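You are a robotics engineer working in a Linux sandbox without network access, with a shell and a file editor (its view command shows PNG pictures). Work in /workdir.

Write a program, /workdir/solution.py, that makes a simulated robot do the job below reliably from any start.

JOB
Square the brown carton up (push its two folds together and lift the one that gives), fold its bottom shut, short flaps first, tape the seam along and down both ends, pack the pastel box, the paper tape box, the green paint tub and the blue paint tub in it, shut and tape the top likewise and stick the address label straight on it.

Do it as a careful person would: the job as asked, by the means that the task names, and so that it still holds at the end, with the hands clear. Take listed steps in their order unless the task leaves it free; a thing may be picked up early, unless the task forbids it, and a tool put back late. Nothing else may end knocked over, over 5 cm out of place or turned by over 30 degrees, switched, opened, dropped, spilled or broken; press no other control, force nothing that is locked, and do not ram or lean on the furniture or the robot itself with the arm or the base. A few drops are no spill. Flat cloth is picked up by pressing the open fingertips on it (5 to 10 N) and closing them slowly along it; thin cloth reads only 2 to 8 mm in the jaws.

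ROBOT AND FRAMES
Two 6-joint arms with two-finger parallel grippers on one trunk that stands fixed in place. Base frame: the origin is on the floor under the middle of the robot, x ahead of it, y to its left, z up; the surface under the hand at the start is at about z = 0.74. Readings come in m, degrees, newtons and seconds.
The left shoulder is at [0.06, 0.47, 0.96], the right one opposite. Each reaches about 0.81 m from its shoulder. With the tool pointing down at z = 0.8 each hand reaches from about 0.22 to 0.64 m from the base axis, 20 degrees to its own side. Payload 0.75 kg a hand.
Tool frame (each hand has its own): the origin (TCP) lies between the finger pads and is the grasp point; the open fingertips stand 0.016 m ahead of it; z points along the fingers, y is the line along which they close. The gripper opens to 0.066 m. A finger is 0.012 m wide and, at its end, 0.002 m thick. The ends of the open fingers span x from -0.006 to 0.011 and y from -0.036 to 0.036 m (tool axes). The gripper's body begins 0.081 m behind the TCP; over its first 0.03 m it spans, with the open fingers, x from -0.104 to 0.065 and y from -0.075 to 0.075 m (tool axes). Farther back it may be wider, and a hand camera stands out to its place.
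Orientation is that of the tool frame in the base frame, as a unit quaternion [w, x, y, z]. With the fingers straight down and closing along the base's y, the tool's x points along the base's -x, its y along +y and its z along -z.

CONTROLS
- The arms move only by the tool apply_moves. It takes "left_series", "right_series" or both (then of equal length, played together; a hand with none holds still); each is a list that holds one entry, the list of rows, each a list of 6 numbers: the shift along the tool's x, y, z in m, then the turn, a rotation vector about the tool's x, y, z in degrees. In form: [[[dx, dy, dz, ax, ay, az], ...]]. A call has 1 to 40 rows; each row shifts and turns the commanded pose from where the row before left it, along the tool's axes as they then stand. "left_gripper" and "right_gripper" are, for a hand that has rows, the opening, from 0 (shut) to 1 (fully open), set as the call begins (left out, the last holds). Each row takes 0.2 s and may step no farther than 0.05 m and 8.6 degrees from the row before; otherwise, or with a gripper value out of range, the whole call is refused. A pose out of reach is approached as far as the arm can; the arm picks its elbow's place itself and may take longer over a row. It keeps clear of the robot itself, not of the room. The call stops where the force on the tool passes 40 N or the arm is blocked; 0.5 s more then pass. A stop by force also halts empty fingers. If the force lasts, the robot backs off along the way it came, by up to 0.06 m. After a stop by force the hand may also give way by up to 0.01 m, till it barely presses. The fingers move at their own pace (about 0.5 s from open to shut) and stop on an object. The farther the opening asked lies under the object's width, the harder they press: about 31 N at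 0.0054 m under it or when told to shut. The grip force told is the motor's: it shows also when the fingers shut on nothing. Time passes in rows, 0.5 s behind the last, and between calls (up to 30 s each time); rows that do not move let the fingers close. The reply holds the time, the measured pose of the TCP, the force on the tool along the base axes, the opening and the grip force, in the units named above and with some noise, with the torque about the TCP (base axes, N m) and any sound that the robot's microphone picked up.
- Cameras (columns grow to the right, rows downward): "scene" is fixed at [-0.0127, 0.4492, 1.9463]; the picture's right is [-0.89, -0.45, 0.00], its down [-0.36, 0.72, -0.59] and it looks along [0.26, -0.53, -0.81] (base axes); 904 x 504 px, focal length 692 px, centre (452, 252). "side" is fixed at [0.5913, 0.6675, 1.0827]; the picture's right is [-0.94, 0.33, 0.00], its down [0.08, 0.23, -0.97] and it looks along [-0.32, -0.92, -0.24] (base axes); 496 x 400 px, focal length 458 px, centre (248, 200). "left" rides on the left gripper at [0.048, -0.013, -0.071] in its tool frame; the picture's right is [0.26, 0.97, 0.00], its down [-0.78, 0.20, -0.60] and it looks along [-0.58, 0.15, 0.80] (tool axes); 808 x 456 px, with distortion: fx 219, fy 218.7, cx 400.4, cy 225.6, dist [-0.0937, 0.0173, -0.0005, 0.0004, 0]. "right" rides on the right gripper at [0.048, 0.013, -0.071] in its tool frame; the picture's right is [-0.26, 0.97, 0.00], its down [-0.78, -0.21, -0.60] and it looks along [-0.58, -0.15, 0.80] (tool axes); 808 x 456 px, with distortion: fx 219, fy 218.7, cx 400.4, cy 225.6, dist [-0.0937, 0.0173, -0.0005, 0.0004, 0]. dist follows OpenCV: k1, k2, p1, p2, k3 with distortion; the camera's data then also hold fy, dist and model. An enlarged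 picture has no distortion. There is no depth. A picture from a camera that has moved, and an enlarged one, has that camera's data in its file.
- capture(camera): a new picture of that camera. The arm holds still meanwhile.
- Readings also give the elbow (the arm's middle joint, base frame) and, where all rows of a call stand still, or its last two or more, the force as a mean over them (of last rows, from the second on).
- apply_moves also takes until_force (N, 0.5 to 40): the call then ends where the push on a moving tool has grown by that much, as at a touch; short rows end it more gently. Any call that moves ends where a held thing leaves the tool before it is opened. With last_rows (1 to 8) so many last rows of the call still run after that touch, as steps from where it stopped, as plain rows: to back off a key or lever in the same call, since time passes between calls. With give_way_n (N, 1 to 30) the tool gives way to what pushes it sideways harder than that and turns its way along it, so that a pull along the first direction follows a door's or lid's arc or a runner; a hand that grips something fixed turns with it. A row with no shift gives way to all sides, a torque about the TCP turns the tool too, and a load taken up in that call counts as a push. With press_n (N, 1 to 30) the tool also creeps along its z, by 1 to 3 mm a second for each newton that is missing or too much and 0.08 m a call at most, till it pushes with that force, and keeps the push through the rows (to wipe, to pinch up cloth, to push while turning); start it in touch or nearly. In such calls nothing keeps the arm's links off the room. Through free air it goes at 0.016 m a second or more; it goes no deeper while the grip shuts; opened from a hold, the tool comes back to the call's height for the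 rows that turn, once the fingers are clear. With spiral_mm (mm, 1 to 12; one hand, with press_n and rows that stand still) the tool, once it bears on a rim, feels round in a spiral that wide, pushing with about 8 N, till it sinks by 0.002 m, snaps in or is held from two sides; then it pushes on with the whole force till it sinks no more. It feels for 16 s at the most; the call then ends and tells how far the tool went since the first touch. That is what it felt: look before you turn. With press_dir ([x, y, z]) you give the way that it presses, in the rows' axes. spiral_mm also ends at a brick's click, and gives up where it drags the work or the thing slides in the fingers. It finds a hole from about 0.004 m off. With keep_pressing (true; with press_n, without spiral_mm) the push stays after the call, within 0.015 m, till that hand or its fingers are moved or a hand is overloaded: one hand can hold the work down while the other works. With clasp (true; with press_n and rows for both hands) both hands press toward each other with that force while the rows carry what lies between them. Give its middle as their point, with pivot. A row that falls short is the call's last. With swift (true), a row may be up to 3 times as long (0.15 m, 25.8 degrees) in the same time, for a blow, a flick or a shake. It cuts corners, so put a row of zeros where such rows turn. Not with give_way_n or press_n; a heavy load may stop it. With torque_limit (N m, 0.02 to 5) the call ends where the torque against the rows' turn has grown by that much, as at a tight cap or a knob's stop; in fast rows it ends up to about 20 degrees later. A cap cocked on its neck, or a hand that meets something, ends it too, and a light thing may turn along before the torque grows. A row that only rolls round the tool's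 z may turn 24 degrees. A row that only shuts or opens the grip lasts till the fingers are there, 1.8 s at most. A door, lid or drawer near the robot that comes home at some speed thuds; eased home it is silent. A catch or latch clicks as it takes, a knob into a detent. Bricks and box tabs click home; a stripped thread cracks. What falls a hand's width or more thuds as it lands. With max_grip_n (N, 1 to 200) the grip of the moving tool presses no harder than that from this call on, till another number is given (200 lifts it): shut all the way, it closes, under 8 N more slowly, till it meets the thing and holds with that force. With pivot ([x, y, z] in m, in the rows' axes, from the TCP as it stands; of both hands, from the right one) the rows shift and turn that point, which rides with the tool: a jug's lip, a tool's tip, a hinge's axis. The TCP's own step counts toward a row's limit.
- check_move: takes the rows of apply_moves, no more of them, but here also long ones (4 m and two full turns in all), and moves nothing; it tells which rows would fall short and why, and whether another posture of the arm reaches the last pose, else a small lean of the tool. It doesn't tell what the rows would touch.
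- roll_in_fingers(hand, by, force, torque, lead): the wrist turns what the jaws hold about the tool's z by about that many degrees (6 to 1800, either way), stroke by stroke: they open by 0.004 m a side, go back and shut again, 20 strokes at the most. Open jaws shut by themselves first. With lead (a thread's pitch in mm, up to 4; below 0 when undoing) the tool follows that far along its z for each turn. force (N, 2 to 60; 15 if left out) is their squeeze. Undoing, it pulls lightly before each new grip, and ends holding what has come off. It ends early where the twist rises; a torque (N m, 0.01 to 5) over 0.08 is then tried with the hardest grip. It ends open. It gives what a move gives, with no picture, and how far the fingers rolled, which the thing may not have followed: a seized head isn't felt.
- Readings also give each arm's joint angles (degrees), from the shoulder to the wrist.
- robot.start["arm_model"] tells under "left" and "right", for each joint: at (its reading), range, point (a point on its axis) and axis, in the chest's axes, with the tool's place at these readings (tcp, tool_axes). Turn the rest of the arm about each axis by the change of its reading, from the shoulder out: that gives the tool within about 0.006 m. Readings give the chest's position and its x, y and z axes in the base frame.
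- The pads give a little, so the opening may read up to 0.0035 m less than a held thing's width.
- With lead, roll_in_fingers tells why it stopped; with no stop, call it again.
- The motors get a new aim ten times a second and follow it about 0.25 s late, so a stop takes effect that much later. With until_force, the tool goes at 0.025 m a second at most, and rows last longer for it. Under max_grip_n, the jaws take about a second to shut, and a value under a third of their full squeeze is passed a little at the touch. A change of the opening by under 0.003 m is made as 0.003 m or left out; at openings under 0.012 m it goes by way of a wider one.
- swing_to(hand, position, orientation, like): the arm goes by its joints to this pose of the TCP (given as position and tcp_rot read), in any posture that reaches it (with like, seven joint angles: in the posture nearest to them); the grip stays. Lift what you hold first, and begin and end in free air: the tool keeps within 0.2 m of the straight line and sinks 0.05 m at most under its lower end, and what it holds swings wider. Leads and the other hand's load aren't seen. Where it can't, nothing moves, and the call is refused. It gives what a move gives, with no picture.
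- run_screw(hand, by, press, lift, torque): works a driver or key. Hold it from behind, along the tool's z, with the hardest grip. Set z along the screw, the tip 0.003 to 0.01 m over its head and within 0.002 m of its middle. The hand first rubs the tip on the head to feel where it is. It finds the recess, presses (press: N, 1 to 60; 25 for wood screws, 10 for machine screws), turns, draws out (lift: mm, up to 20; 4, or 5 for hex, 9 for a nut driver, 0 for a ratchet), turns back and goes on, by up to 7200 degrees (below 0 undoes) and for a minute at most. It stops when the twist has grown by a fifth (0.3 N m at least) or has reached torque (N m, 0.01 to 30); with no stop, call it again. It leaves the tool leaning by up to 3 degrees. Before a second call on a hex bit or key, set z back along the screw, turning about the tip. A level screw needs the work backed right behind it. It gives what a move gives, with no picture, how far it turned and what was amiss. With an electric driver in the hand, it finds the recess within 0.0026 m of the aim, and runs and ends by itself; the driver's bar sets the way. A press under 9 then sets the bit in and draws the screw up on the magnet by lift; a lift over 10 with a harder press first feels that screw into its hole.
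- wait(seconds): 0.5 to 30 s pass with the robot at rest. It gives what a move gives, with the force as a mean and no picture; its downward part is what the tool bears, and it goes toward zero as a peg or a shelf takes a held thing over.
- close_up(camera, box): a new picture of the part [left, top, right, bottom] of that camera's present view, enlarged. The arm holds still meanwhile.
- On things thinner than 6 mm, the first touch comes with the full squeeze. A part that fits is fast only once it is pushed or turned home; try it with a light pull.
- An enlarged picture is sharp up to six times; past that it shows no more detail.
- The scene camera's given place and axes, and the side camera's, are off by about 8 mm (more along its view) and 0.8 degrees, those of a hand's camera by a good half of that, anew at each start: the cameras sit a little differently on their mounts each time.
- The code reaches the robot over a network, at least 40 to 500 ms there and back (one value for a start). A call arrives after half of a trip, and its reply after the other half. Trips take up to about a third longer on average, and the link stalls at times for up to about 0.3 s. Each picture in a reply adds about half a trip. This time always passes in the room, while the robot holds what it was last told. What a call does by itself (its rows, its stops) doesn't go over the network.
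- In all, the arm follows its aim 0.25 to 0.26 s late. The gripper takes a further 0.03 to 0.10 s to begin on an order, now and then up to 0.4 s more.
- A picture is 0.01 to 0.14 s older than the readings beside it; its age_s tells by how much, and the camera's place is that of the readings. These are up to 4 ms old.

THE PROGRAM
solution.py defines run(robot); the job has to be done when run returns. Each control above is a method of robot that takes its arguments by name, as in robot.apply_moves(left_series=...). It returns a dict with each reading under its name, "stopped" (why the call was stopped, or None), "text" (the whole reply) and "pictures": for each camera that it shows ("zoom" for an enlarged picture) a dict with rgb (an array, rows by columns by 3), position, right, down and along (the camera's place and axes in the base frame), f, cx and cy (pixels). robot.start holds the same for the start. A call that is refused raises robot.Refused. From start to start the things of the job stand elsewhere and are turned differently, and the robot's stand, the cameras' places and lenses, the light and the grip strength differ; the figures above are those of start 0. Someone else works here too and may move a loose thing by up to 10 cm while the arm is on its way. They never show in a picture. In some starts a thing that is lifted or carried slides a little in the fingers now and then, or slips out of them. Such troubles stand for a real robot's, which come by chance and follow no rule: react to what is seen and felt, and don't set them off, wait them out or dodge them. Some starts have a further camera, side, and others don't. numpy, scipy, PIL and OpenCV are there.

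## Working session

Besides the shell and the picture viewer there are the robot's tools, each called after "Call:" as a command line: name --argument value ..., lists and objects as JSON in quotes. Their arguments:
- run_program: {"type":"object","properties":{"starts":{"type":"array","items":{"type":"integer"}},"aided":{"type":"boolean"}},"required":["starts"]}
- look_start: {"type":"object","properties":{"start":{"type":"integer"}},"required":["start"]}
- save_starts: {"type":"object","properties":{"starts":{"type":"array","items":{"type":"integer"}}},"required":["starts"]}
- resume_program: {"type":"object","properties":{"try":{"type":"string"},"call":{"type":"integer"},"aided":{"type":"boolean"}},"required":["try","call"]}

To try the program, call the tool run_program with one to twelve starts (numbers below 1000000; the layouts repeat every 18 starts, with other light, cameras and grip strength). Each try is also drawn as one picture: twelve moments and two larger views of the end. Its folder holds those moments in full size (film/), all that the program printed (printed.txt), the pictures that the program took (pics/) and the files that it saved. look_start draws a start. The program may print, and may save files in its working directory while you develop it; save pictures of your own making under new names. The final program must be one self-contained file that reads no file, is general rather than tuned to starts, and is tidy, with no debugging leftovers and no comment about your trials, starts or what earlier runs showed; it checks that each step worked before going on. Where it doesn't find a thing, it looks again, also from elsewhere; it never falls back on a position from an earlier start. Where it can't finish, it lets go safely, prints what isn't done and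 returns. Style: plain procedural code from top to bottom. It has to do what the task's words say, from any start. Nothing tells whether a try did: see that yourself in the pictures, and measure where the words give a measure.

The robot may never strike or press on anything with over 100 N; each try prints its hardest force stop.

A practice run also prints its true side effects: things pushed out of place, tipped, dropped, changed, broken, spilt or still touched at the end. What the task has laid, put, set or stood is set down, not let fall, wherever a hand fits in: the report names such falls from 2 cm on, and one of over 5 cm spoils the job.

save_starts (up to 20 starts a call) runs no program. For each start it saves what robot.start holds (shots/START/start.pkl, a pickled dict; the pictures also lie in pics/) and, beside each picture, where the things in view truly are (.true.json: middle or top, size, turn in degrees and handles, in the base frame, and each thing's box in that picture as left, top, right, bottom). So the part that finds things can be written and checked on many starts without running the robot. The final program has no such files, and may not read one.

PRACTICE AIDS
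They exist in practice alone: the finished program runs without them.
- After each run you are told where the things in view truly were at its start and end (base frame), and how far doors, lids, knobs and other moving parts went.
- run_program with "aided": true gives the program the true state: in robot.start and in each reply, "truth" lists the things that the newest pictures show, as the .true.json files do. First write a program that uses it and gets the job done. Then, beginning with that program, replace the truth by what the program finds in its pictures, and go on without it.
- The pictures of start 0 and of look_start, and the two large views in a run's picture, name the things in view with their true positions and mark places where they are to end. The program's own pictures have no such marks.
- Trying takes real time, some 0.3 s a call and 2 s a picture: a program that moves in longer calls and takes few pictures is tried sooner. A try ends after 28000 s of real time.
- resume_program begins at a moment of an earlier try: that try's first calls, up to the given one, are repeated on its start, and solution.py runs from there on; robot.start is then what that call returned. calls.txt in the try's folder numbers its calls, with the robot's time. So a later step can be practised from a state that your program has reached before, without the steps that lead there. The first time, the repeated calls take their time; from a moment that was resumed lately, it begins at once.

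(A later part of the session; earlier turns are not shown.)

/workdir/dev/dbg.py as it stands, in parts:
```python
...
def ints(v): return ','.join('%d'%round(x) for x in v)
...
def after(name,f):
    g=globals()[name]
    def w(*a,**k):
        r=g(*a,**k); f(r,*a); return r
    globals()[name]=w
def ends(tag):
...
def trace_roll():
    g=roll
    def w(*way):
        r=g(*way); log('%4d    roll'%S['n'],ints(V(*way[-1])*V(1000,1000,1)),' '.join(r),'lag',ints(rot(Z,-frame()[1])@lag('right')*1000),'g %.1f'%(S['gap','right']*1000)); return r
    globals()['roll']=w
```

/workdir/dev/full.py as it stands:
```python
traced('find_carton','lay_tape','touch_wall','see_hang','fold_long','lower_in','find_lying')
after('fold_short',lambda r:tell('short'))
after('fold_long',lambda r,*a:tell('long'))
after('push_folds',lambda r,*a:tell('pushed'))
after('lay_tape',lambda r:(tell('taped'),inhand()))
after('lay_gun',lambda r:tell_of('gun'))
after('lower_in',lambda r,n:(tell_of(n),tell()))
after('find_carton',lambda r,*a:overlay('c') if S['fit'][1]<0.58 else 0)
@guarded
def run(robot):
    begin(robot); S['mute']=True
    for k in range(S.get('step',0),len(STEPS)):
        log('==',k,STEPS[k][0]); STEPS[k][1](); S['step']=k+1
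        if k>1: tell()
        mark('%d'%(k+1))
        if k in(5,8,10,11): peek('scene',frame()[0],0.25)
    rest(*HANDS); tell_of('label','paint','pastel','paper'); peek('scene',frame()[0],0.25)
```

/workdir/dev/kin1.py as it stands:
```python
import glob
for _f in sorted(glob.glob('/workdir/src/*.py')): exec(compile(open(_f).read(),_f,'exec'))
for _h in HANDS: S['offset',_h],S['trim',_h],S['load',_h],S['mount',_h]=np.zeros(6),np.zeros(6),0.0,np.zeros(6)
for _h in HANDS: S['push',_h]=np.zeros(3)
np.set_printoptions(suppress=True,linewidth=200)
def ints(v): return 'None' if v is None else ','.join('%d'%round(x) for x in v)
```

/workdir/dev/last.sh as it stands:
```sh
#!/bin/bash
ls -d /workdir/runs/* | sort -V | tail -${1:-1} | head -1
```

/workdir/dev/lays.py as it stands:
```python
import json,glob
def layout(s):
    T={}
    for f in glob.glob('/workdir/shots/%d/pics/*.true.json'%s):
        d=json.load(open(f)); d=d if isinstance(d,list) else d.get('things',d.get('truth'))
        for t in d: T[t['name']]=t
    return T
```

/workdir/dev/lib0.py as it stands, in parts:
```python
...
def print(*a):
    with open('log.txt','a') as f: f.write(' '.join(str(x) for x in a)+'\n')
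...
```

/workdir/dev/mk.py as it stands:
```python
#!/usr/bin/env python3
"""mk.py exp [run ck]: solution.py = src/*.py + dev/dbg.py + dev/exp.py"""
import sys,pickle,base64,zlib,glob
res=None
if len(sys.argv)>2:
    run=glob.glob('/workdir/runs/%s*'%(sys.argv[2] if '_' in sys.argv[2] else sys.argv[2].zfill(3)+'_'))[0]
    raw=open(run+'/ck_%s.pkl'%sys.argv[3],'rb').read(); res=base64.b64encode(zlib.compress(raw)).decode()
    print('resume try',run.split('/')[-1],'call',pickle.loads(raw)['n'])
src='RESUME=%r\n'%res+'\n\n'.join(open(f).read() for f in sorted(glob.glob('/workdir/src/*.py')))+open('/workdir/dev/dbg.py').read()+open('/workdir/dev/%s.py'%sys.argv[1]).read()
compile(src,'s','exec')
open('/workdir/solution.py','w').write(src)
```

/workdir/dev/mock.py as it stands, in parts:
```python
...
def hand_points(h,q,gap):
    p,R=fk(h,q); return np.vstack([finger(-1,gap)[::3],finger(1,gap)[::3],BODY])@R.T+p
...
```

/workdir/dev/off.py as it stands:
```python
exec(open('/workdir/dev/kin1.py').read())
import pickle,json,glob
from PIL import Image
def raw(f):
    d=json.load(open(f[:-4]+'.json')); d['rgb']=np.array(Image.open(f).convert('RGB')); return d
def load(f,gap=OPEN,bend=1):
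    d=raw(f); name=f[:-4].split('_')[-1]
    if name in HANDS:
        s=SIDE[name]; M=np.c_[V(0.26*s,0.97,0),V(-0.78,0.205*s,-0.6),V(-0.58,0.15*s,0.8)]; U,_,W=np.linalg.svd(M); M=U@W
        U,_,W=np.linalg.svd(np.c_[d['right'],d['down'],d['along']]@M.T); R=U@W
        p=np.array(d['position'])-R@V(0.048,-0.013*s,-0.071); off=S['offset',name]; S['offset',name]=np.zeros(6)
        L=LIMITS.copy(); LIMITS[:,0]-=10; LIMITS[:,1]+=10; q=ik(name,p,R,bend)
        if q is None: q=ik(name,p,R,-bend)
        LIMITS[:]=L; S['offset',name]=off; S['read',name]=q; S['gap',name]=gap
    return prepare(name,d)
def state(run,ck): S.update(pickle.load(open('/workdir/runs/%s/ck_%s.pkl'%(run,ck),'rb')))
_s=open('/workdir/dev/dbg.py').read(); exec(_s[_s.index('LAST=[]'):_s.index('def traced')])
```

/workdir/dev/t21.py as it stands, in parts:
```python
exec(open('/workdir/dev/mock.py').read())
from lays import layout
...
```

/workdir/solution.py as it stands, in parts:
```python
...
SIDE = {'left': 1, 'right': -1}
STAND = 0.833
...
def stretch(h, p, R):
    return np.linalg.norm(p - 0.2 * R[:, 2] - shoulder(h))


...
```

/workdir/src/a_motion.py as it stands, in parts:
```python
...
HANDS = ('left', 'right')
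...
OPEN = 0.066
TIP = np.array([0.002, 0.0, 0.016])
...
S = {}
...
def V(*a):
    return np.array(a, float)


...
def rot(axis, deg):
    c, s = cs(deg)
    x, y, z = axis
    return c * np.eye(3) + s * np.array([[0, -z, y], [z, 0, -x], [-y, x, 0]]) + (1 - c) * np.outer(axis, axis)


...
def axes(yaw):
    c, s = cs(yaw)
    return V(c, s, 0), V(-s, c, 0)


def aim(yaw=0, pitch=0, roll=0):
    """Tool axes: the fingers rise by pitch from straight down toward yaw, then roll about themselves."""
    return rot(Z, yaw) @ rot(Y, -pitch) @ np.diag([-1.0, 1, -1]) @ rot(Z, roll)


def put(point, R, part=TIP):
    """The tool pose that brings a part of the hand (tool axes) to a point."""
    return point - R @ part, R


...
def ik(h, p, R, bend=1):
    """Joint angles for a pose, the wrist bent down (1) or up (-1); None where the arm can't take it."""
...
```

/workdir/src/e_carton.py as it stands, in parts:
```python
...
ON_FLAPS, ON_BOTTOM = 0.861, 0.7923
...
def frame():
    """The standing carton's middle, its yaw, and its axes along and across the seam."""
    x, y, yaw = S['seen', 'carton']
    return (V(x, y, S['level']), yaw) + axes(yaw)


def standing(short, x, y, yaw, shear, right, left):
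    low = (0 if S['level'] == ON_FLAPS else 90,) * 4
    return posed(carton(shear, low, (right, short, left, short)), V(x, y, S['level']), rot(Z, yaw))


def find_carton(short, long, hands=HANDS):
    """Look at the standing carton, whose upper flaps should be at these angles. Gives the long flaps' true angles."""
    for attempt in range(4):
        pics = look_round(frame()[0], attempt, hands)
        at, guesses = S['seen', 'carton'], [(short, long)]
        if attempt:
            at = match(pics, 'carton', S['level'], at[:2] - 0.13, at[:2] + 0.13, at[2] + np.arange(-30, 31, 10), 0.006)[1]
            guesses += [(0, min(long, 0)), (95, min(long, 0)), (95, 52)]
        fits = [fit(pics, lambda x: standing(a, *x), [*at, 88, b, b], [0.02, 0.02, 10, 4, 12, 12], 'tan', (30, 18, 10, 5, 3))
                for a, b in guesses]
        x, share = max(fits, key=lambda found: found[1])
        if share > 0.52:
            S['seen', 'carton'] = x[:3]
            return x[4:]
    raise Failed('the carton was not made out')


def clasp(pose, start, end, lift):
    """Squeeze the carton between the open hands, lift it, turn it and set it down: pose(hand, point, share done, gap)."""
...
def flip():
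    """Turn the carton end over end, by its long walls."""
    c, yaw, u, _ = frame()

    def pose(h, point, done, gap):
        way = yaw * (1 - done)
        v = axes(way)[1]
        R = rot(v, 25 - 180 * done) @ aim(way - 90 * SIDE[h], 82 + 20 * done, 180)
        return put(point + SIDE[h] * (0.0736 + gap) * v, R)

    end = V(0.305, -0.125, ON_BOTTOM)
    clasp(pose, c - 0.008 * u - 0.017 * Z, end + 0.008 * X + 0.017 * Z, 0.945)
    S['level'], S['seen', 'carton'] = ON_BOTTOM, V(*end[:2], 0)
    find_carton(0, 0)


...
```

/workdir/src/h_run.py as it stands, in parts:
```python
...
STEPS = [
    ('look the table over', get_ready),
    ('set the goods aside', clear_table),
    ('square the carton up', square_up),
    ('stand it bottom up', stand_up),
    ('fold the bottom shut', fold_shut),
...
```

```bash
cd /workdir; cat > dev/t26.py <<'E'
exec(open('/workdir/dev/mock.py').read())
S['level']=ON_FLAPS; S['seen','carton']=V(0.314,-0.122,-16); c,yaw,u,v=frame()
for t0 in (25,15,5):
  for gap in (0.04,0):
    R=rot(v,t0)@aim(yaw+90,82,180); p,R=put(c-0.008*u-0.017*Z-(0.0736+gap)*v,R); q=ik('right',p,R); P=hand_points('right',q,OPEN)
    k=np.argsort(np.maximum(P[:,0]-0.17,P[:,2]-STAND))[:2]; print(t0,gap,ints(q),[(ints((P[i]-p)@R*1000),ints(P[i]*1000)) for i in k],'zmin',ints([P[:,2].min()*1000]))
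  R=rot(Y,t0-180)@aim(90,102,180); p,R=put(V(0.313,-0.125-0.0736,ON_BOTTOM+0.017),R); print(' end r',ints(ik('right',p,R,1)),ints(ik('right',p,R,-1)),ints([hand_points('right',ik('right',p,R),OPEN)[:,2].min()*1000]))
  R=rot(Y,t0-180)@aim(-90,102,180); p,R=put(V(0.313,-0.125+0.0736,ON_BOTTOM+0.017),R); print(' end l',ints(ik('left',p,R,1)),ints(ik('left',p,R,-1)))
E
python3 dev/t26.py
```

```text
25 0.04 11,37,154,114,87,15 [('-50,-73,-65', '171,-290,838'), ('-104,-21,-95', '186,-333,772')] zmin 754
25 0 22,36,150,125,86,20 [('-50,-73,-65', '182,-252,838'), ('-35,-75,-81', '183,-266,855')] zmin 754
 end r 13,40,132,96,78,-147 13,40,132,-84,-78,33 759
 end l 49,49,102,125,60,-130 49,49,102,-55,-60,50
15 0.04 11,37,155,116,87,5 [('-50,-73,-65', '173,-291,824'), ('-35,-75,-81', '172,-305,841')] zmin 752
15 0 22,36,151,127,86,10 [('-35,-75,-110', '176,-294,845'), ('-35,-75,-81', '183,-266,841')] zmin 752
 end r 13,40,134,98,77,-158 13,40,134,-82,-77,22 760
 end l 50,48,103,128,59,-142 50,48,103,-52,-59,38
5 0.04 12,37,156,119,88,-6 [('-35,-75,-110', '166,-333,832'), ('-35,-75,-81', '173,-305,827')] zmin 753
5 0 23,35,152,129,87,-1 [('-35,-75,-110', '177,-294,832'), ('-35,-75,-81', '184,-267,827')] zmin 753
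 end r 13,39,135,101,77,-169 13,39,135,-79,-77,11 762
 end l 50,47,105,131,58,-153 50,47,105,-49,-58,27
```

```bash
cd /workdir; python3 - <<'E'
s=open('src/e_carton.py').read()
s=s.replace("""    end = V(0.305, -0.125, ON_BOTTOM)
    clasp(pose, c - 0.008 * u - 0.017 * Z, end + 0.008 * X + 0.017 * Z, 0.945)""","""    end = V(0.33, -0.125, ON_BOTTOM)
    clasp(pose, c + 0.015 * u - 0.017 * Z, end - 0.015 * X + 0.017 * Z, 0.945)""")
s=s.replace("x, y, yaw, shear, right, left):","x, y, yaw, shear, right, left):").replace("[*at, 88, b, b], [0.02, 0.02, 10, 4, 12, 12]","[*at, 90, b, b], [0.02, 0.02, 10, 5, 12, 12]")
open('src/e_carton.py','w').write(s)
s=open('dev/full.py').read()
s=s.replace("after('fold_short'","trace_roll(); after('tape_seam',lambda r:ends(S['n']))\nSTEPS=[(n,globals()[f.__name__]) for n,f in STEPS]\nafter('fold_short'",1)
open('dev/full.py','w').write(s)
E
cat dev/full.py | head -5; python3 dev/t21.py 2>&1 | sed -n '14,17p' | cut -c1-200; python3 dev/mk.py full 083_start7 5
```

```text
traced('find_carton','lay_tape','touch_wall','see_hang','fold_long','lower_in','find_lying')
trace_roll(); after('tape_seam',lambda r:ends(S['n']))
STEPS=[(n,globals()[f.__name__]) for n,f in STEPS]
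after('fold_short',lambda r:tell('short'))
after('fold_long',lambda r,*a:tell('long'))
find_carton    l str 486 lim q2 53 q5 39 jump 7 z 1010 | r str 371 lim q6 31 q5 46 jump 7 z 873 WALL -661
flip           l str 481 lim q2 17 q5 26 jump 10 z 752 l0 18 l1 0 f11 5 l11 -8 f13 16 l13 0 | r str 301 lim q3 23 q5 48 jump 7 z 753
find_carton    l str 367 lim q3 61 q5 26 jump 0 z 953 | r str 221 lim q3 29 q5 48 jump 0 z 953
splay          l str 573 lim q2 25 q5 26 jump 19 z 787 | r str 399 lim q3 23 q5 25 jump 10 z 787
resume try 083_start7 call 242
```

```bash
cd /workdir; python3 - <<'E'
s=open('src/e_carton.py').read()
s=s.replace("""    end = V(0.33, -0.125, ON_BOTTOM)
    clasp(pose, c + 0.015 * u - 0.017 * Z, end - 0.015 * X + 0.017 * Z, 0.945)""","""    end = V(0.312, -0.125, ON_BOTTOM)
    clasp(pose, c - 0.017 * Z, end + 0.017 * Z, 0.945)""")
s=s.replace("""    \"\"\"Turn the carton end over end, by its long walls.\"\"\"
    c, yaw, u, _ = frame()

    def pose(h, point, done, gap):
        way = yaw * (1 - done)
        v = axes(way)[1]
        R = rot(v, 25 - 180 * done) @ aim(way - 90 * SIDE[h], 82 + 20 * done, 180)
        return put(point + SIDE[h] * (0.0736 + gap) * v, R)
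""","""    \"\"\"Turn the carton end over end, by its long walls. The hands are staggered, to clear the stand and the label.\"\"\"
    c, yaw, _, _ = frame()

    def pose(h, point, done, gap):
        way = yaw * (1 - done)
        u, v = axes(way)
        R = rot(v, 25 - 180 * done) @ aim(way - 90 * SIDE[h], 82 + 20 * done, 180)
        return put(point + SIDE[h] * ((0.0736 + gap) * v - 0.012 * rot(v, -180 * done) @ u), R)
""")
open('src/e_carton.py','w').write(s)
E
python3 dev/t21.py 2>&1 | sed -n '15,17p' | cut -c1-200; python3 dev/mk.py full 083_start7 5
```

```text
flip           l str 470 lim q2 20 q5 26 jump 9 z 752 l11 12 l13 16 | r str 287 lim q3 23 q5 48 jump 8 z 753
find_carton    l str 361 lim q3 59 q5 26 jump 0 z 953 | r str 211 lim q3 27 q5 48 jump 0 z 953
splay          l str 565 lim q2 25 q5 26 jump 20 z 787 | r str 387 lim q3 23 q5 25 jump 11 z 787
resume try 083_start7 call 242
```

Call:
resume_program --try "083_start7" --call 242 --aided true

```text
start 7: the program ran to its end; ended at 1518 s after 375 calls; force stops 1, the hardest at 40 N; side effects: none; picture: runs/084_start7/film.png
truly, at the start (base frame, m): brown carton middle [0.351, -0.136, 0.742], turned -66.0 degrees; pastel box middle [0.305, 0.077, 0.75], turned -4.0 degrees; brown carton inside top [0.311, -0.154, 0.813], turned -66.0 degrees; paper tape box middle [0.4, 0.196, 0.755], turned -26.0 degrees; green paint tub middle [0.51, -0.047, 0.76], turned -75.0 degrees; blue paint tub middle [0.429, 0.042, 0.76], turned 22.0 degrees; address label middle [0.535, 0.093, 0.815], turned -66.0 degrees; brown carton back wall middle [0.407, -0.264, 0.751], turned to 178.0 degrees (shut 90.0, open 0.0); brown carton back top flap middle [0.486, -0.23, 0.751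], turned to 0.0 degrees (shut 90.0, open 0.0); brown carton back bottom flap middle [0.328, -0.299, 0.751], turned to 0.0 degrees (shut 90.0, open 0.0); brown carton front top flap middle [0.431, -0.102, 0.742], turned to 0.0 degrees (shut 90.0, open 0.0); brown carton left wall middle [0.339, -0.108, 0.748], turned to 2.0 degrees (shut 90.0, open 0.0); brown carton front bottom flap middle [0.272, -0.17, 0.742], turned to 0.0 degrees (shut 90.0, open 0.0); brown carton left top flap middle [0.415, -0.076, 0.748], turned to 0.0 degrees (shut 90.0, open 0.0); blue tape gun middle [0.437, -0.494, 0.769], turned 4.0 degrees; brown carton left bottom flap middle [0.264, -0.141, 0.748], turned to 0.0 degrees (shut 90.0, open 0.0)
truly, at the end (base frame, m): brown carton middle [0.307, -0.206, 0.792], turned 153.0 degrees; pastel box middle [0.396, -0.152, 0.757], turned -112.0 degrees; brown carton inside top [0.34, -0.142, 0.748], turned 153.0 degrees; paper tape box middle [0.338, -0.124, 0.759], turned -116.0 degrees; green paint tub middle [0.35, -0.101, 0.794], turned -54.0 degrees; blue paint tub middle [0.325, -0.148, 0.794], turned -30.0 degrees; address label middle [0.363, -0.126, 0.845], turned -120.0 degrees; brown carton right top flap middle [0.278, -0.11, 0.839], turned to 89.9 degrees (shut 90.0, open 0.0); brown carton back top flap middle [0.35, -0.107, 0.843], turned to 90.3 degrees (shut 90.0, open 0.0); brown carton right wall middle [0.246, -0.095, 0.792], turned to 87.3 degrees (shut 90.0, open 0.0); brown carton front top flap middle [0.323, -0.174, 0.843], turned to 90.3 degrees (shut 90.0, open 0.0); brown carton back wall middle [0.366, -0.075, 0.792], turned to 92.7 degrees (shut 90.0, open 0.0); brown carton left top flap middle [0.395, -0.172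, 0.838], turned to 91.3 degrees (shut 90.0, open 0.0); brown carton back bottom flap middle [0.35, -0.107, 0.742], turned to 90.0 degrees (shut 90.0, open 0.0); brown carton front bottom flap middle [0.323, -0.174, 0.742], turned to 90.0 degrees (shut 90.0, open 0.0); brown carton left wall middle [0.428, -0.186, 0.792], turned to 87.3 degrees (shut 90.0, open 0.0)
truly, parts that move: brown carton back wall turns from 90 (shut) to 0 (open) degrees: 178 at the start, 48.2 to 178 on the way, 92.7 at the end; brown carton back top flap turns from 90 (shut) to 0 (open) degrees: 0 at the start, -80.5 to 90.3 on the way, 90.3 at the end; brown carton back bottom flap turns from 90 (shut) to 0 (open) degrees: 0 at the start, 0 to 90.4 on the way, 90 at the end; brown carton front top flap turns from 90 (shut) to 0 (open) degrees: 0 at the start, -80.4 to 90.3 on the way, 90.3 at the end; brown carton left wall turns from 90 (shut) to 0 (open) degrees: 2 at the start, 2 to 131.8 on the way, 87.3 at the end; brown carton front bottom flap turns from 90 (shut) to 0 (open) degrees: 0 at the start, -0.6 to 90.5 on the way, 90 at the end; brown carton left top flap turns from 90 (shut) to 0 (open) degrees: 0 at the start, 0 to 156.7 on the way, 91.3 at the end; brown carton left bottom flap turns from 90 (shut) to 0 (open) degrees: 0 at the start, 0 to 157.8 on the way, 89.7 at the end
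```

```bash
cd /workdir; R=$(dev/last.sh); cut -c1-200 $R/log.txt; ls $R
```

```text
== 5 tape the bottom
 244   match tape gun 0.67 436,-492,5 err -1,2,1
 252   fit 0.80 -57,-17 -0.0 50.9
 252 see_hang -> True
 255   fit 0.77 314,-123 -16.9 88.1 53.0 50.3
 255 find_carton 95 52 -> [53.023, 50.315]
 269    roll 100,-60,110  lag 5,-3,1 g 21.7
 270    roll 94,-60,110  lag 6,-4,0 g 22.0
 271    roll 88,-60,110  lag 8,-6,1 g 22.0
 271 touch_wall -0.06 110 -> 0.088
 272    roll 88,-40,110 rip lag 8,-5,0 g 22.0
 273    roll 88,-25,110 rip lag 7,-6,0 g 22.0
 274    roll 90,-5,110 rip lag 6,-4,-1 g 22.0
 275    roll 88,12,92  lag 0,0,3 g 21.7
 276    roll 40,12,82 rip rip rip rip lag 0,-2,2 g 21.7
 285    roll -95,12,50 rip rip rip rip rip rip rip rip lag 0,-3,0 g 21.7
 286    roll -103,12,49  lag 1,-2,-1 g 21.7
 287    roll -110,11,48  lag 1,-2,-1 g 21.7
 288    roll -112,-15,36  lag -2,-4,-1 g 21.7
 289    roll -106,-20,36  lag -4,-4,-1 g 22.0
 290    roll -102,-20,36 rip lag -4,-4,-1 g 22.0
 290 touch_wall [-0.106, -0.102, -0.098, -0.094, -0.09] -0.02 36 -> -0.102
 291    roll -102,-45,36  lag -4,-3,-2 g 22.0
 292 >> apply_moves  heard: snap
 292    roll -102,-45,46 snap lag -3,-3,-2 g 22.0
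 293    roll -150,-40,46  lag 0,-3,-1 g 22.0
 297 lay_tape -> [3, 12, 1]
       B taped 317,-124,861 yaw -15 tilt 90 lw 87.2 | B l96 r92 f90 b90 | T l? r? f? b2
       gun in tool 45,-16,42 tilt 91 [0.975, 1.306]
       T blue tape gun 434,-493,769 yaw 5.0 tilt 0 [0.74, 0.798]
 308   fit 0.57 315,-122 -15.9 87.9 85.6 87.2
 308 find_carton 95 90 -> [85.613, 87.217]
       B  317,-124,861 yaw -15 tilt 90 lw 87.2 | B l96 r92 f90 b90 | T l0 r? f? b2
MARK 6 318 t 807
== 6 turn the carton over
 340   fit 0.68 306,-125 -0.4 94.1 1.6 5.0
 340 find_carton 0 0 -> [1.551, 4.954]
       B  310,-126,792 yaw 179 tilt 90 lw 87.2 | B l? r90 f90 b90 | T l0 r0 f0 b1
MARK 7 340 t 868
== 7 open its top wide
 355   fit 0.69 335,-130 -24.9 94.2 -45.9 -46.3
 355 find_carton 0 -47 -> [-45.901, -46.343]
       B  338,-132,792 yaw 155 tilt 90 lw 87.2 | B l? r90 f90 b? | T l0 r0 f-47 b-47
MARK 8 355 t 923
== 8 pack the goods
 377 lower_in pastel box -> True
       T pastel box 399,-142,757 yaw -110.0 tilt 0 [0.747, 0.767]
       B  338,-132,792 yaw 155 tilt 90 lw 87.2 | B l90 r? f? b90 | T l0 r0 f-47 b-47
 379   match paper tape box 0.34 102,40,90 err -2,-1,1
 400 lower_in paper tape box -> True
       T paper tape box 340,-116,759 yaw -115.0 tilt 0 [0.744, 0.774]
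       B  338,-132,792 yaw 155 tilt 90 lw 87.2 | B l? r90 f? b90 | T l0 r0 f-47 b-47
 405   match green paint tub 0.47 21,-74,0 err -1,-1,0
 419 lower_in green paint tub -> True
       T green paint tub 352,-93,794 yaw -53.0 tilt 0 [0.773, 0.815]
       B  338,-132,792 yaw 155 tilt 90 lw 87.2 | B l? r90 f? b90 | T l0 r0 f-47 b-47
 421   match blue paint tub 0.39 102,-68,0 err -2,2,0
 424   match blue paint tub 0.45 103,-68,0 err -1,2,0
 439 lower_in blue paint tub -> True
       T blue paint tub 328,-141,794 yaw -28.0 tilt 0 [0.774, 0.815]
       B  338,-132,792 yaw 155 tilt 90 lw 87.2 | B l? r90 f90 b? | T l0 r0 f-47 b-47
 444   fit 0.64 336,-131 -24.9 93.7 -46.0 -46.2
 444 find_carton 0 -46.343 -> [-46.03, -46.169]
       B  338,-132,792 yaw 155 tilt 90 lw 87.2 | B l? r90 f90 b? | T l0 r0 f-47 b-47
MARK 9 444 t 1093
== 9 fold the top shut
 450 >> apply_moves  left hand out of reach, approached as far as the arm can: row 20 (row 20: the arm would meet the robot's body;
 455 >> apply_moves stopped in row 2 (right hand): the held thing left the tool; the commanded pose is now the measured 
 459 >> apply_moves stopped in row 2 (right hand): the held thing left the tool; the commanded pose is now the measured 
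       B short 338,-140,792 yaw 154 tilt 90 lw 87.2 | B l90 r90 f? b? | T l92 r87 f-47 b-47
 470   fit 0.72 334,-138 -25.8 94.3 -46.8 -46.1
 470 find_carton 95 -46.169 -> [-46.813, -46.109]
 482 fold_long -46.169 -> True
       B long 338,-140,792 yaw 154 tilt 90 lw 87.2 | B l? r? f90 b90 | T l91 r90 f52 b48
 487   fit 0.78 335,-137 -26.0 93.7 53.6 50.1
 487 find_carton 95 52 -> [53.605, 50.072]
       B  338,-140,792 yaw 154 tilt 90 lw 87.2 | B l? r90 f90 b? | T l91 r90 f52 b48
MARK 10 487 t 1214
== 10 tape the top
 490   match tape gun 0.67 433,-491,6 err -1,2,1
 498   fit 0.80 -60,-17 -0.0 50.7
 498 see_hang -> True
 501   fit 0.83 335,-138 -26.2 94.2 53.4 47.2
 501 find_carton 95 52 -> [53.407, 47.218]
 511    roll 100,-60,110  lag 6,-3,3 g 21.7
 512    roll 94,-60,110 rip lag 8,-4,2 g 21.7
 512 touch_wall -0.06 110 -> 0.094
 513    roll 94,-40,110  lag 8,-3,1 g 21.7
 514 >> apply_moves  heard: snap, rip
 514    roll 94,-25,110 snap rip lag 7,-3,2 g 22.0
 515    roll 96,-5,110  lag 7,-3,0 g 22.0
 516    roll 88,12,92  lag 0,0,3 g 21.7
 517    roll 40,12,82 rip rip lag 0,0,1 g 21.7
 529    roll -95,12,50 rip rip rip rip rip rip lag 1,-2,0 g 21.7
 530    roll -103,12,49  lag 1,-1,-1 g 21.7
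 531    roll -110,11,48  lag -1,-1,-4 g 21.7
 532    roll -112,-15,36  lag -1,-1,1 g 21.7
 533    roll -106,-20,36  lag -4,-1,1 g 22.0
 534    roll -102,-20,36  lag -4,-2,2 g 22.0
 535    roll -98,-20,36 rip lag -5,-1,1 g 22.4
 535 touch_wall [-0.106, -0.102, -0.098, -0.094, -0.09] -0.02 36 -> -0.09799999999999999
 536 >> apply_moves  heard: rip, snap, rip
 536    roll -98,-45,36 rip snap rip lag -4,-2,1 g 22.4
 537 >> apply_moves  heard: snap
 537    roll -98,-45,46 snap lag -5,0,0 g 22.4
 538    roll -150,-40,46  lag 2,0,2 g 22.4
 542 lay_tape -> [2, 8, 3]
       B taped 336,-138,792 yaw 154 tilt 90 lw 87.3 | B l? r? f? b90 | T l91 r90 f90 b90
       gun in tool 46,-15,45 tilt 91 [0.907, 1.237]
       T blue tape gun 437,-493,769 yaw 5.0 tilt 0 [0.74, 0.798]
 554   fit 0.71 334,-136 -26.6 93.8 87.3 84.5
 554 find_carton 95 90 -> [87.3, 84.545]
       B  336,-138,792 yaw 154 tilt 90 lw 87.3 | B l? r90 f? b90 | T l91 r90 f90 b90
MARK 11 565 t 1428
== 11 stick the label on
       B  337,-140,792 yaw 153 tilt 90 lw 87.3 | B l90 r? f? b90 | T l91 r90 f90 b90
MARK 12 608 t 1507
 611 >> apply_moves stopped in row 3 (left hand): the force on the tool passed its limit at 40 N (the readings are from 
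       T pastel box 396,-152,757 yaw -112.0 tilt 0 [0.747, 0.767]
       T paper tape box 338,-124,759 yaw -116.0 tilt 0 [0.743, 0.774]
       T green paint tub 350,-101,794 yaw -54.0 tilt 0 [0.773, 0.814]
       T blue paint tub 325,-148,794 yaw -30.0 tilt 0 [0.773, 0.815]
       T address label 363,-126,845 yaw -120.0 tilt 0 [0.845, 0.845]
END call 617 t 1517
calls.txt
ck_10.pkl
ck_11.pkl
ck_12.pkl
ck_6.pkl
ck_7.pkl
ck_8.pkl
ck_9.pkl
ends_308.png
ends_554.png
film
film.png
fit_0308_c.png
log.txt
pics
printed.txt
solution.py
```

```bash
cd /workdir
python3 - <<'E'
from PIL import Image
R='/workdir/runs/084_start7/'
a,b=Image.open(R+'ends_308.png'),Image.open(R+'ends_554.png')
M=Image.new('RGB',(a.width,480)); M.paste(a,(0,0)); M.paste(b,(0,240)); M.resize((1400,672),Image.LANCZOS).save('/workdir/pics/a.png')
E
```

```text
(no output)
```

View /workdir/pics/a.png

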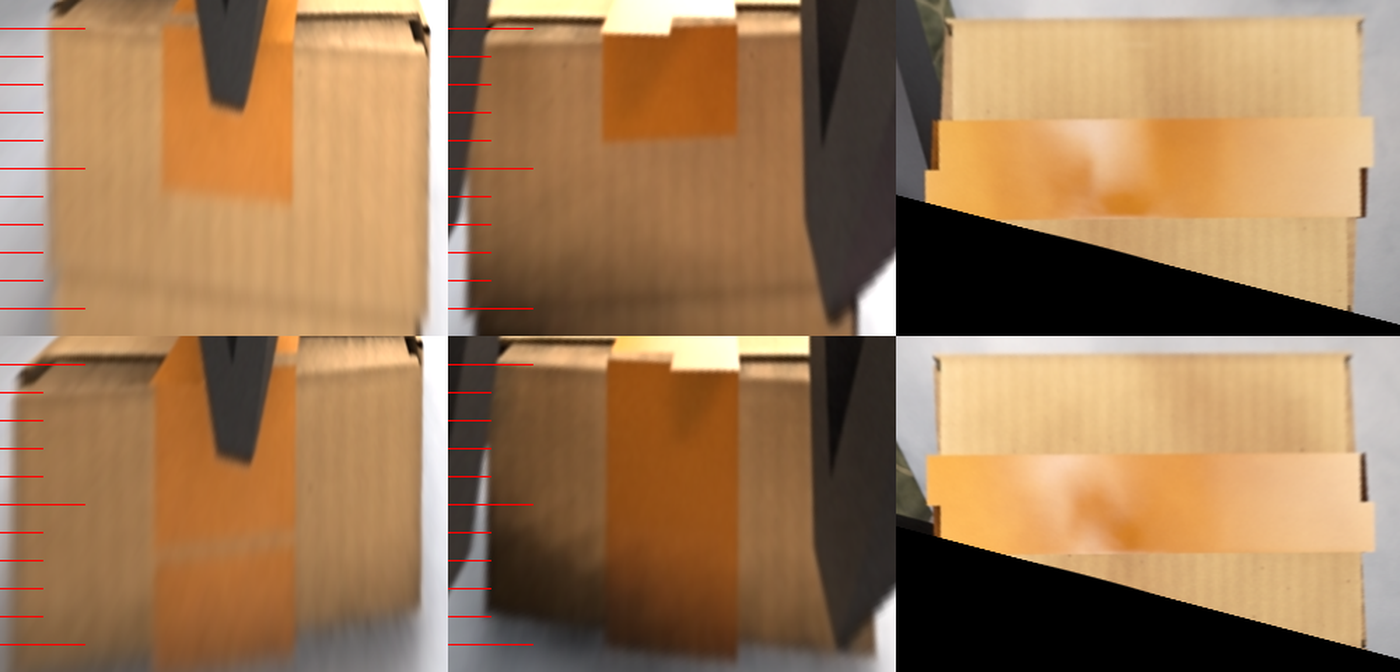

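View /workdir/runs/084_start7/film.png

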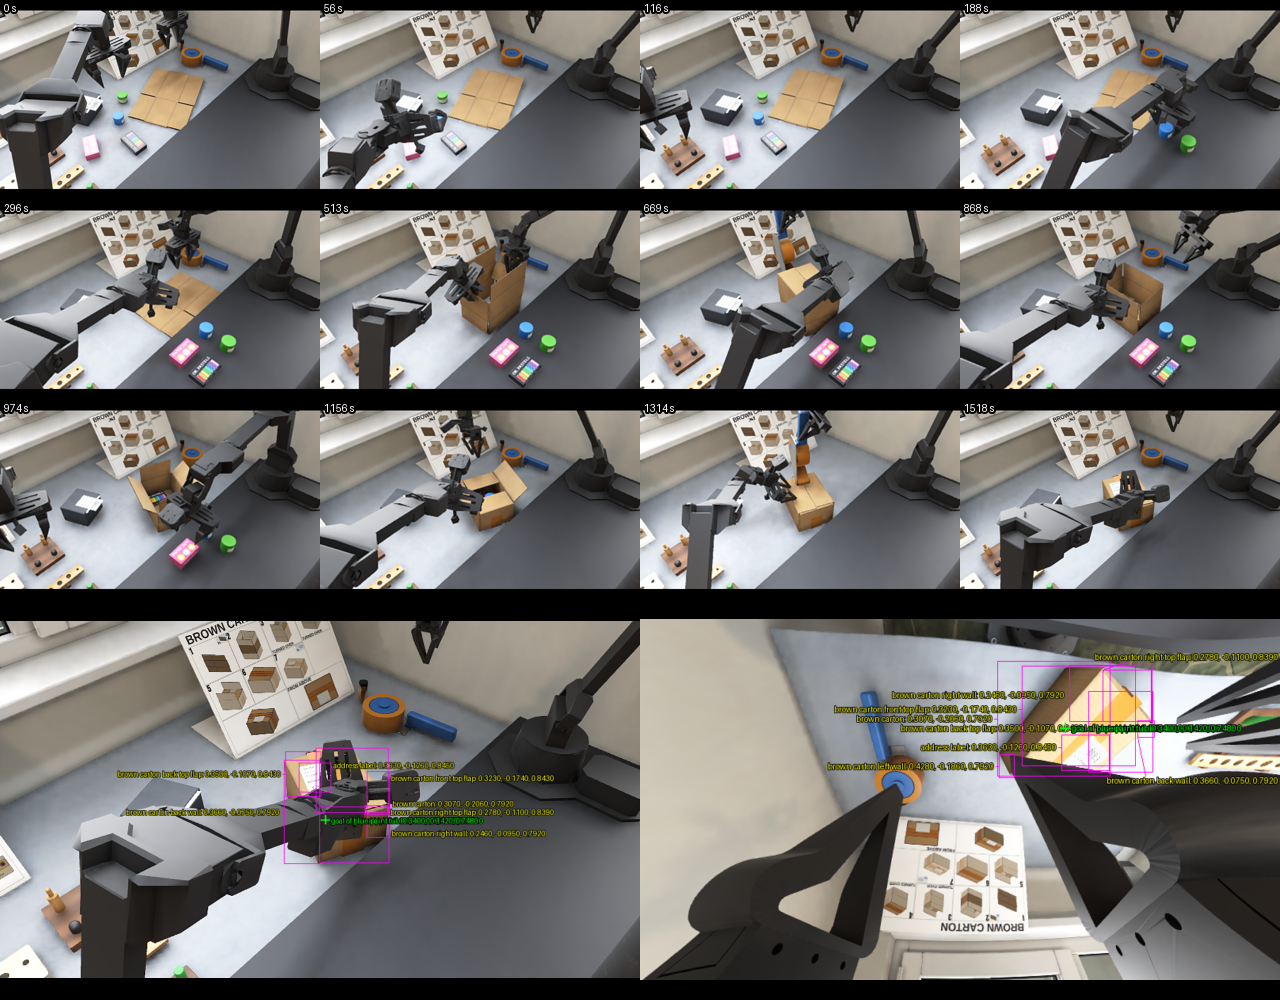

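```bash
cd /workdir; cat > dev/t26.py <<'E'
exec(open('/workdir/dev/mock.py').read())
S['level']=ON_BOTTOM
for at in (V(0.335,-0.13,-25),V(0.345,-0.13,-25),V(0.338,-0.13,-32)):
  S['seen','carton']=at; c,yaw,u,v=frame(); print(at)
  for lean in (22,15,10):
    for h in HANDS:
      o=[]
      for inside,up in ((-0.016,0.053),(0.04,0),(0.0375,-0.016)):
        R=aim(yaw+90-90*SIDE[h],lean,-90*SIDE[h]); inner=TIP+OPEN/2*Y*np.sign(R[2,1]); p,R=put(c-SIDE[h]*(0.1018-inside)*u+(0.047+up)*Z,R,inner)
        q=ik(h,p,R)
        if q is None: o.append('none'); continue
        P=hand_points(h,q,OPEN); d=np.maximum(P[:,0]-0.17,P[:,2]-STAND); i=d.argmin()
        o.append('%d [%s] at %s str %d'%(d[i]*1000,ints((P[i]-p)@R*1000),ints(P[i]*1000),stretch(h,p,R)*1000) if h=='left' else 'str %d'%(stretch(h,p,R)*1000))
      print('  ',lean,h,' | '.join(o))
E
python3 dev/t26.py; sed -n '/^60[0-9]\|^61/p' runs/084_start7/calls.txt | head -20
```

```text
[  0.335  -0.13  -25.   ]
   22 left 32 [12,37,17] at 166,-62,865 str 519 | 19 [15,63,-37] at 175,-69,852 str 542 | 3 [15,63,-37] at 172,-68,836 str 539
   22 right str 555 | str 513 | str 513
   15 left 40 [12,37,17] at 163,-61,873 str 535 | 23 [14,51,-11] at 193,-78,844 str 558 | 16 [15,63,-37] at 174,-69,850 str 555
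   15 right str 544 | str 503 | str 502
   10 left 46 [12,37,17] at 162,-60,879 str 547 | 24 [14,51,-11] at 194,-78,851 str 571 | 21 [14,51,-11] at 192,-77,835 str 567
   10 right str 535 | str 495 | str 494
[  0.345  -0.13  -25.   ]
   22 left 32 [12,37,17] at 176,-62,865 str 521 | 19 [15,63,-37] at 185,-69,852 str 544 | 12 [15,63,-37] at 182,-68,836 str 541
   22 right str 564 | str 522 | str 521
   15 left 40 [12,37,17] at 173,-61,873 str 537 | 32 [15,63,-37] at 187,-70,866 str 561 | 16 [15,63,-37] at 184,-69,850 str 557
   15 right str 552 | str 511 | str 510
   10 left 46 [12,37,17] at 172,-60,879 str 549 | 34 [14,51,-11] at 204,-78,851 str 573 | 25 [15,63,-37] at 187,-70,859 str 570
   10 right str 544 | str 503 | str 502
[  0.338  -0.13  -32.   ]
   22 left 32 [12,37,17] at 178,-42,865 str 498 | 19 [15,63,-37] at 186,-50,852 str 527 | 14 [15,63,-37] at 184,-49,836 str 524
   22 right str 535 | str 498 | str 497
   15 left 40 [12,37,17] at 176,-40,873 str 517 | 32 [15,63,-37] at 188,-51,866 str 546 | 16 [15,63,-37] at 186,-50,850 str 542
   15 right str 526 | str 489 | str 488
   10 left 46 [12,37,17] at 174,-40,879 str 531 | 34 [14,51,-11] at 205,-61,851 str 560 | 25 [15,63,-37] at 188,-52,859 str 556
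   10 right str 519 | str 483 | str 482
61 136.0 s apply_moves
600 1494.8 s apply_moves
601 1496.1 s apply_moves
602 1497.9 s apply_moves
603 1499.7 s apply_moves
604 1501.3 s apply_moves
605 1502.6 s apply_moves
606 1504.4 s apply_moves
607 1506.2 s apply_moves
608 1507.7 s apply_moves
609 1507.8 s close_up
610 1509.6 s apply_moves
611 1510.6 s apply_moves
612 1511.6 s wait
613 1512.4 s swing_to
614 1513.2 s swing_to
615 1515.2 s apply_moves
616 1517.9 s apply_moves
617 1518.0 s close_up
```

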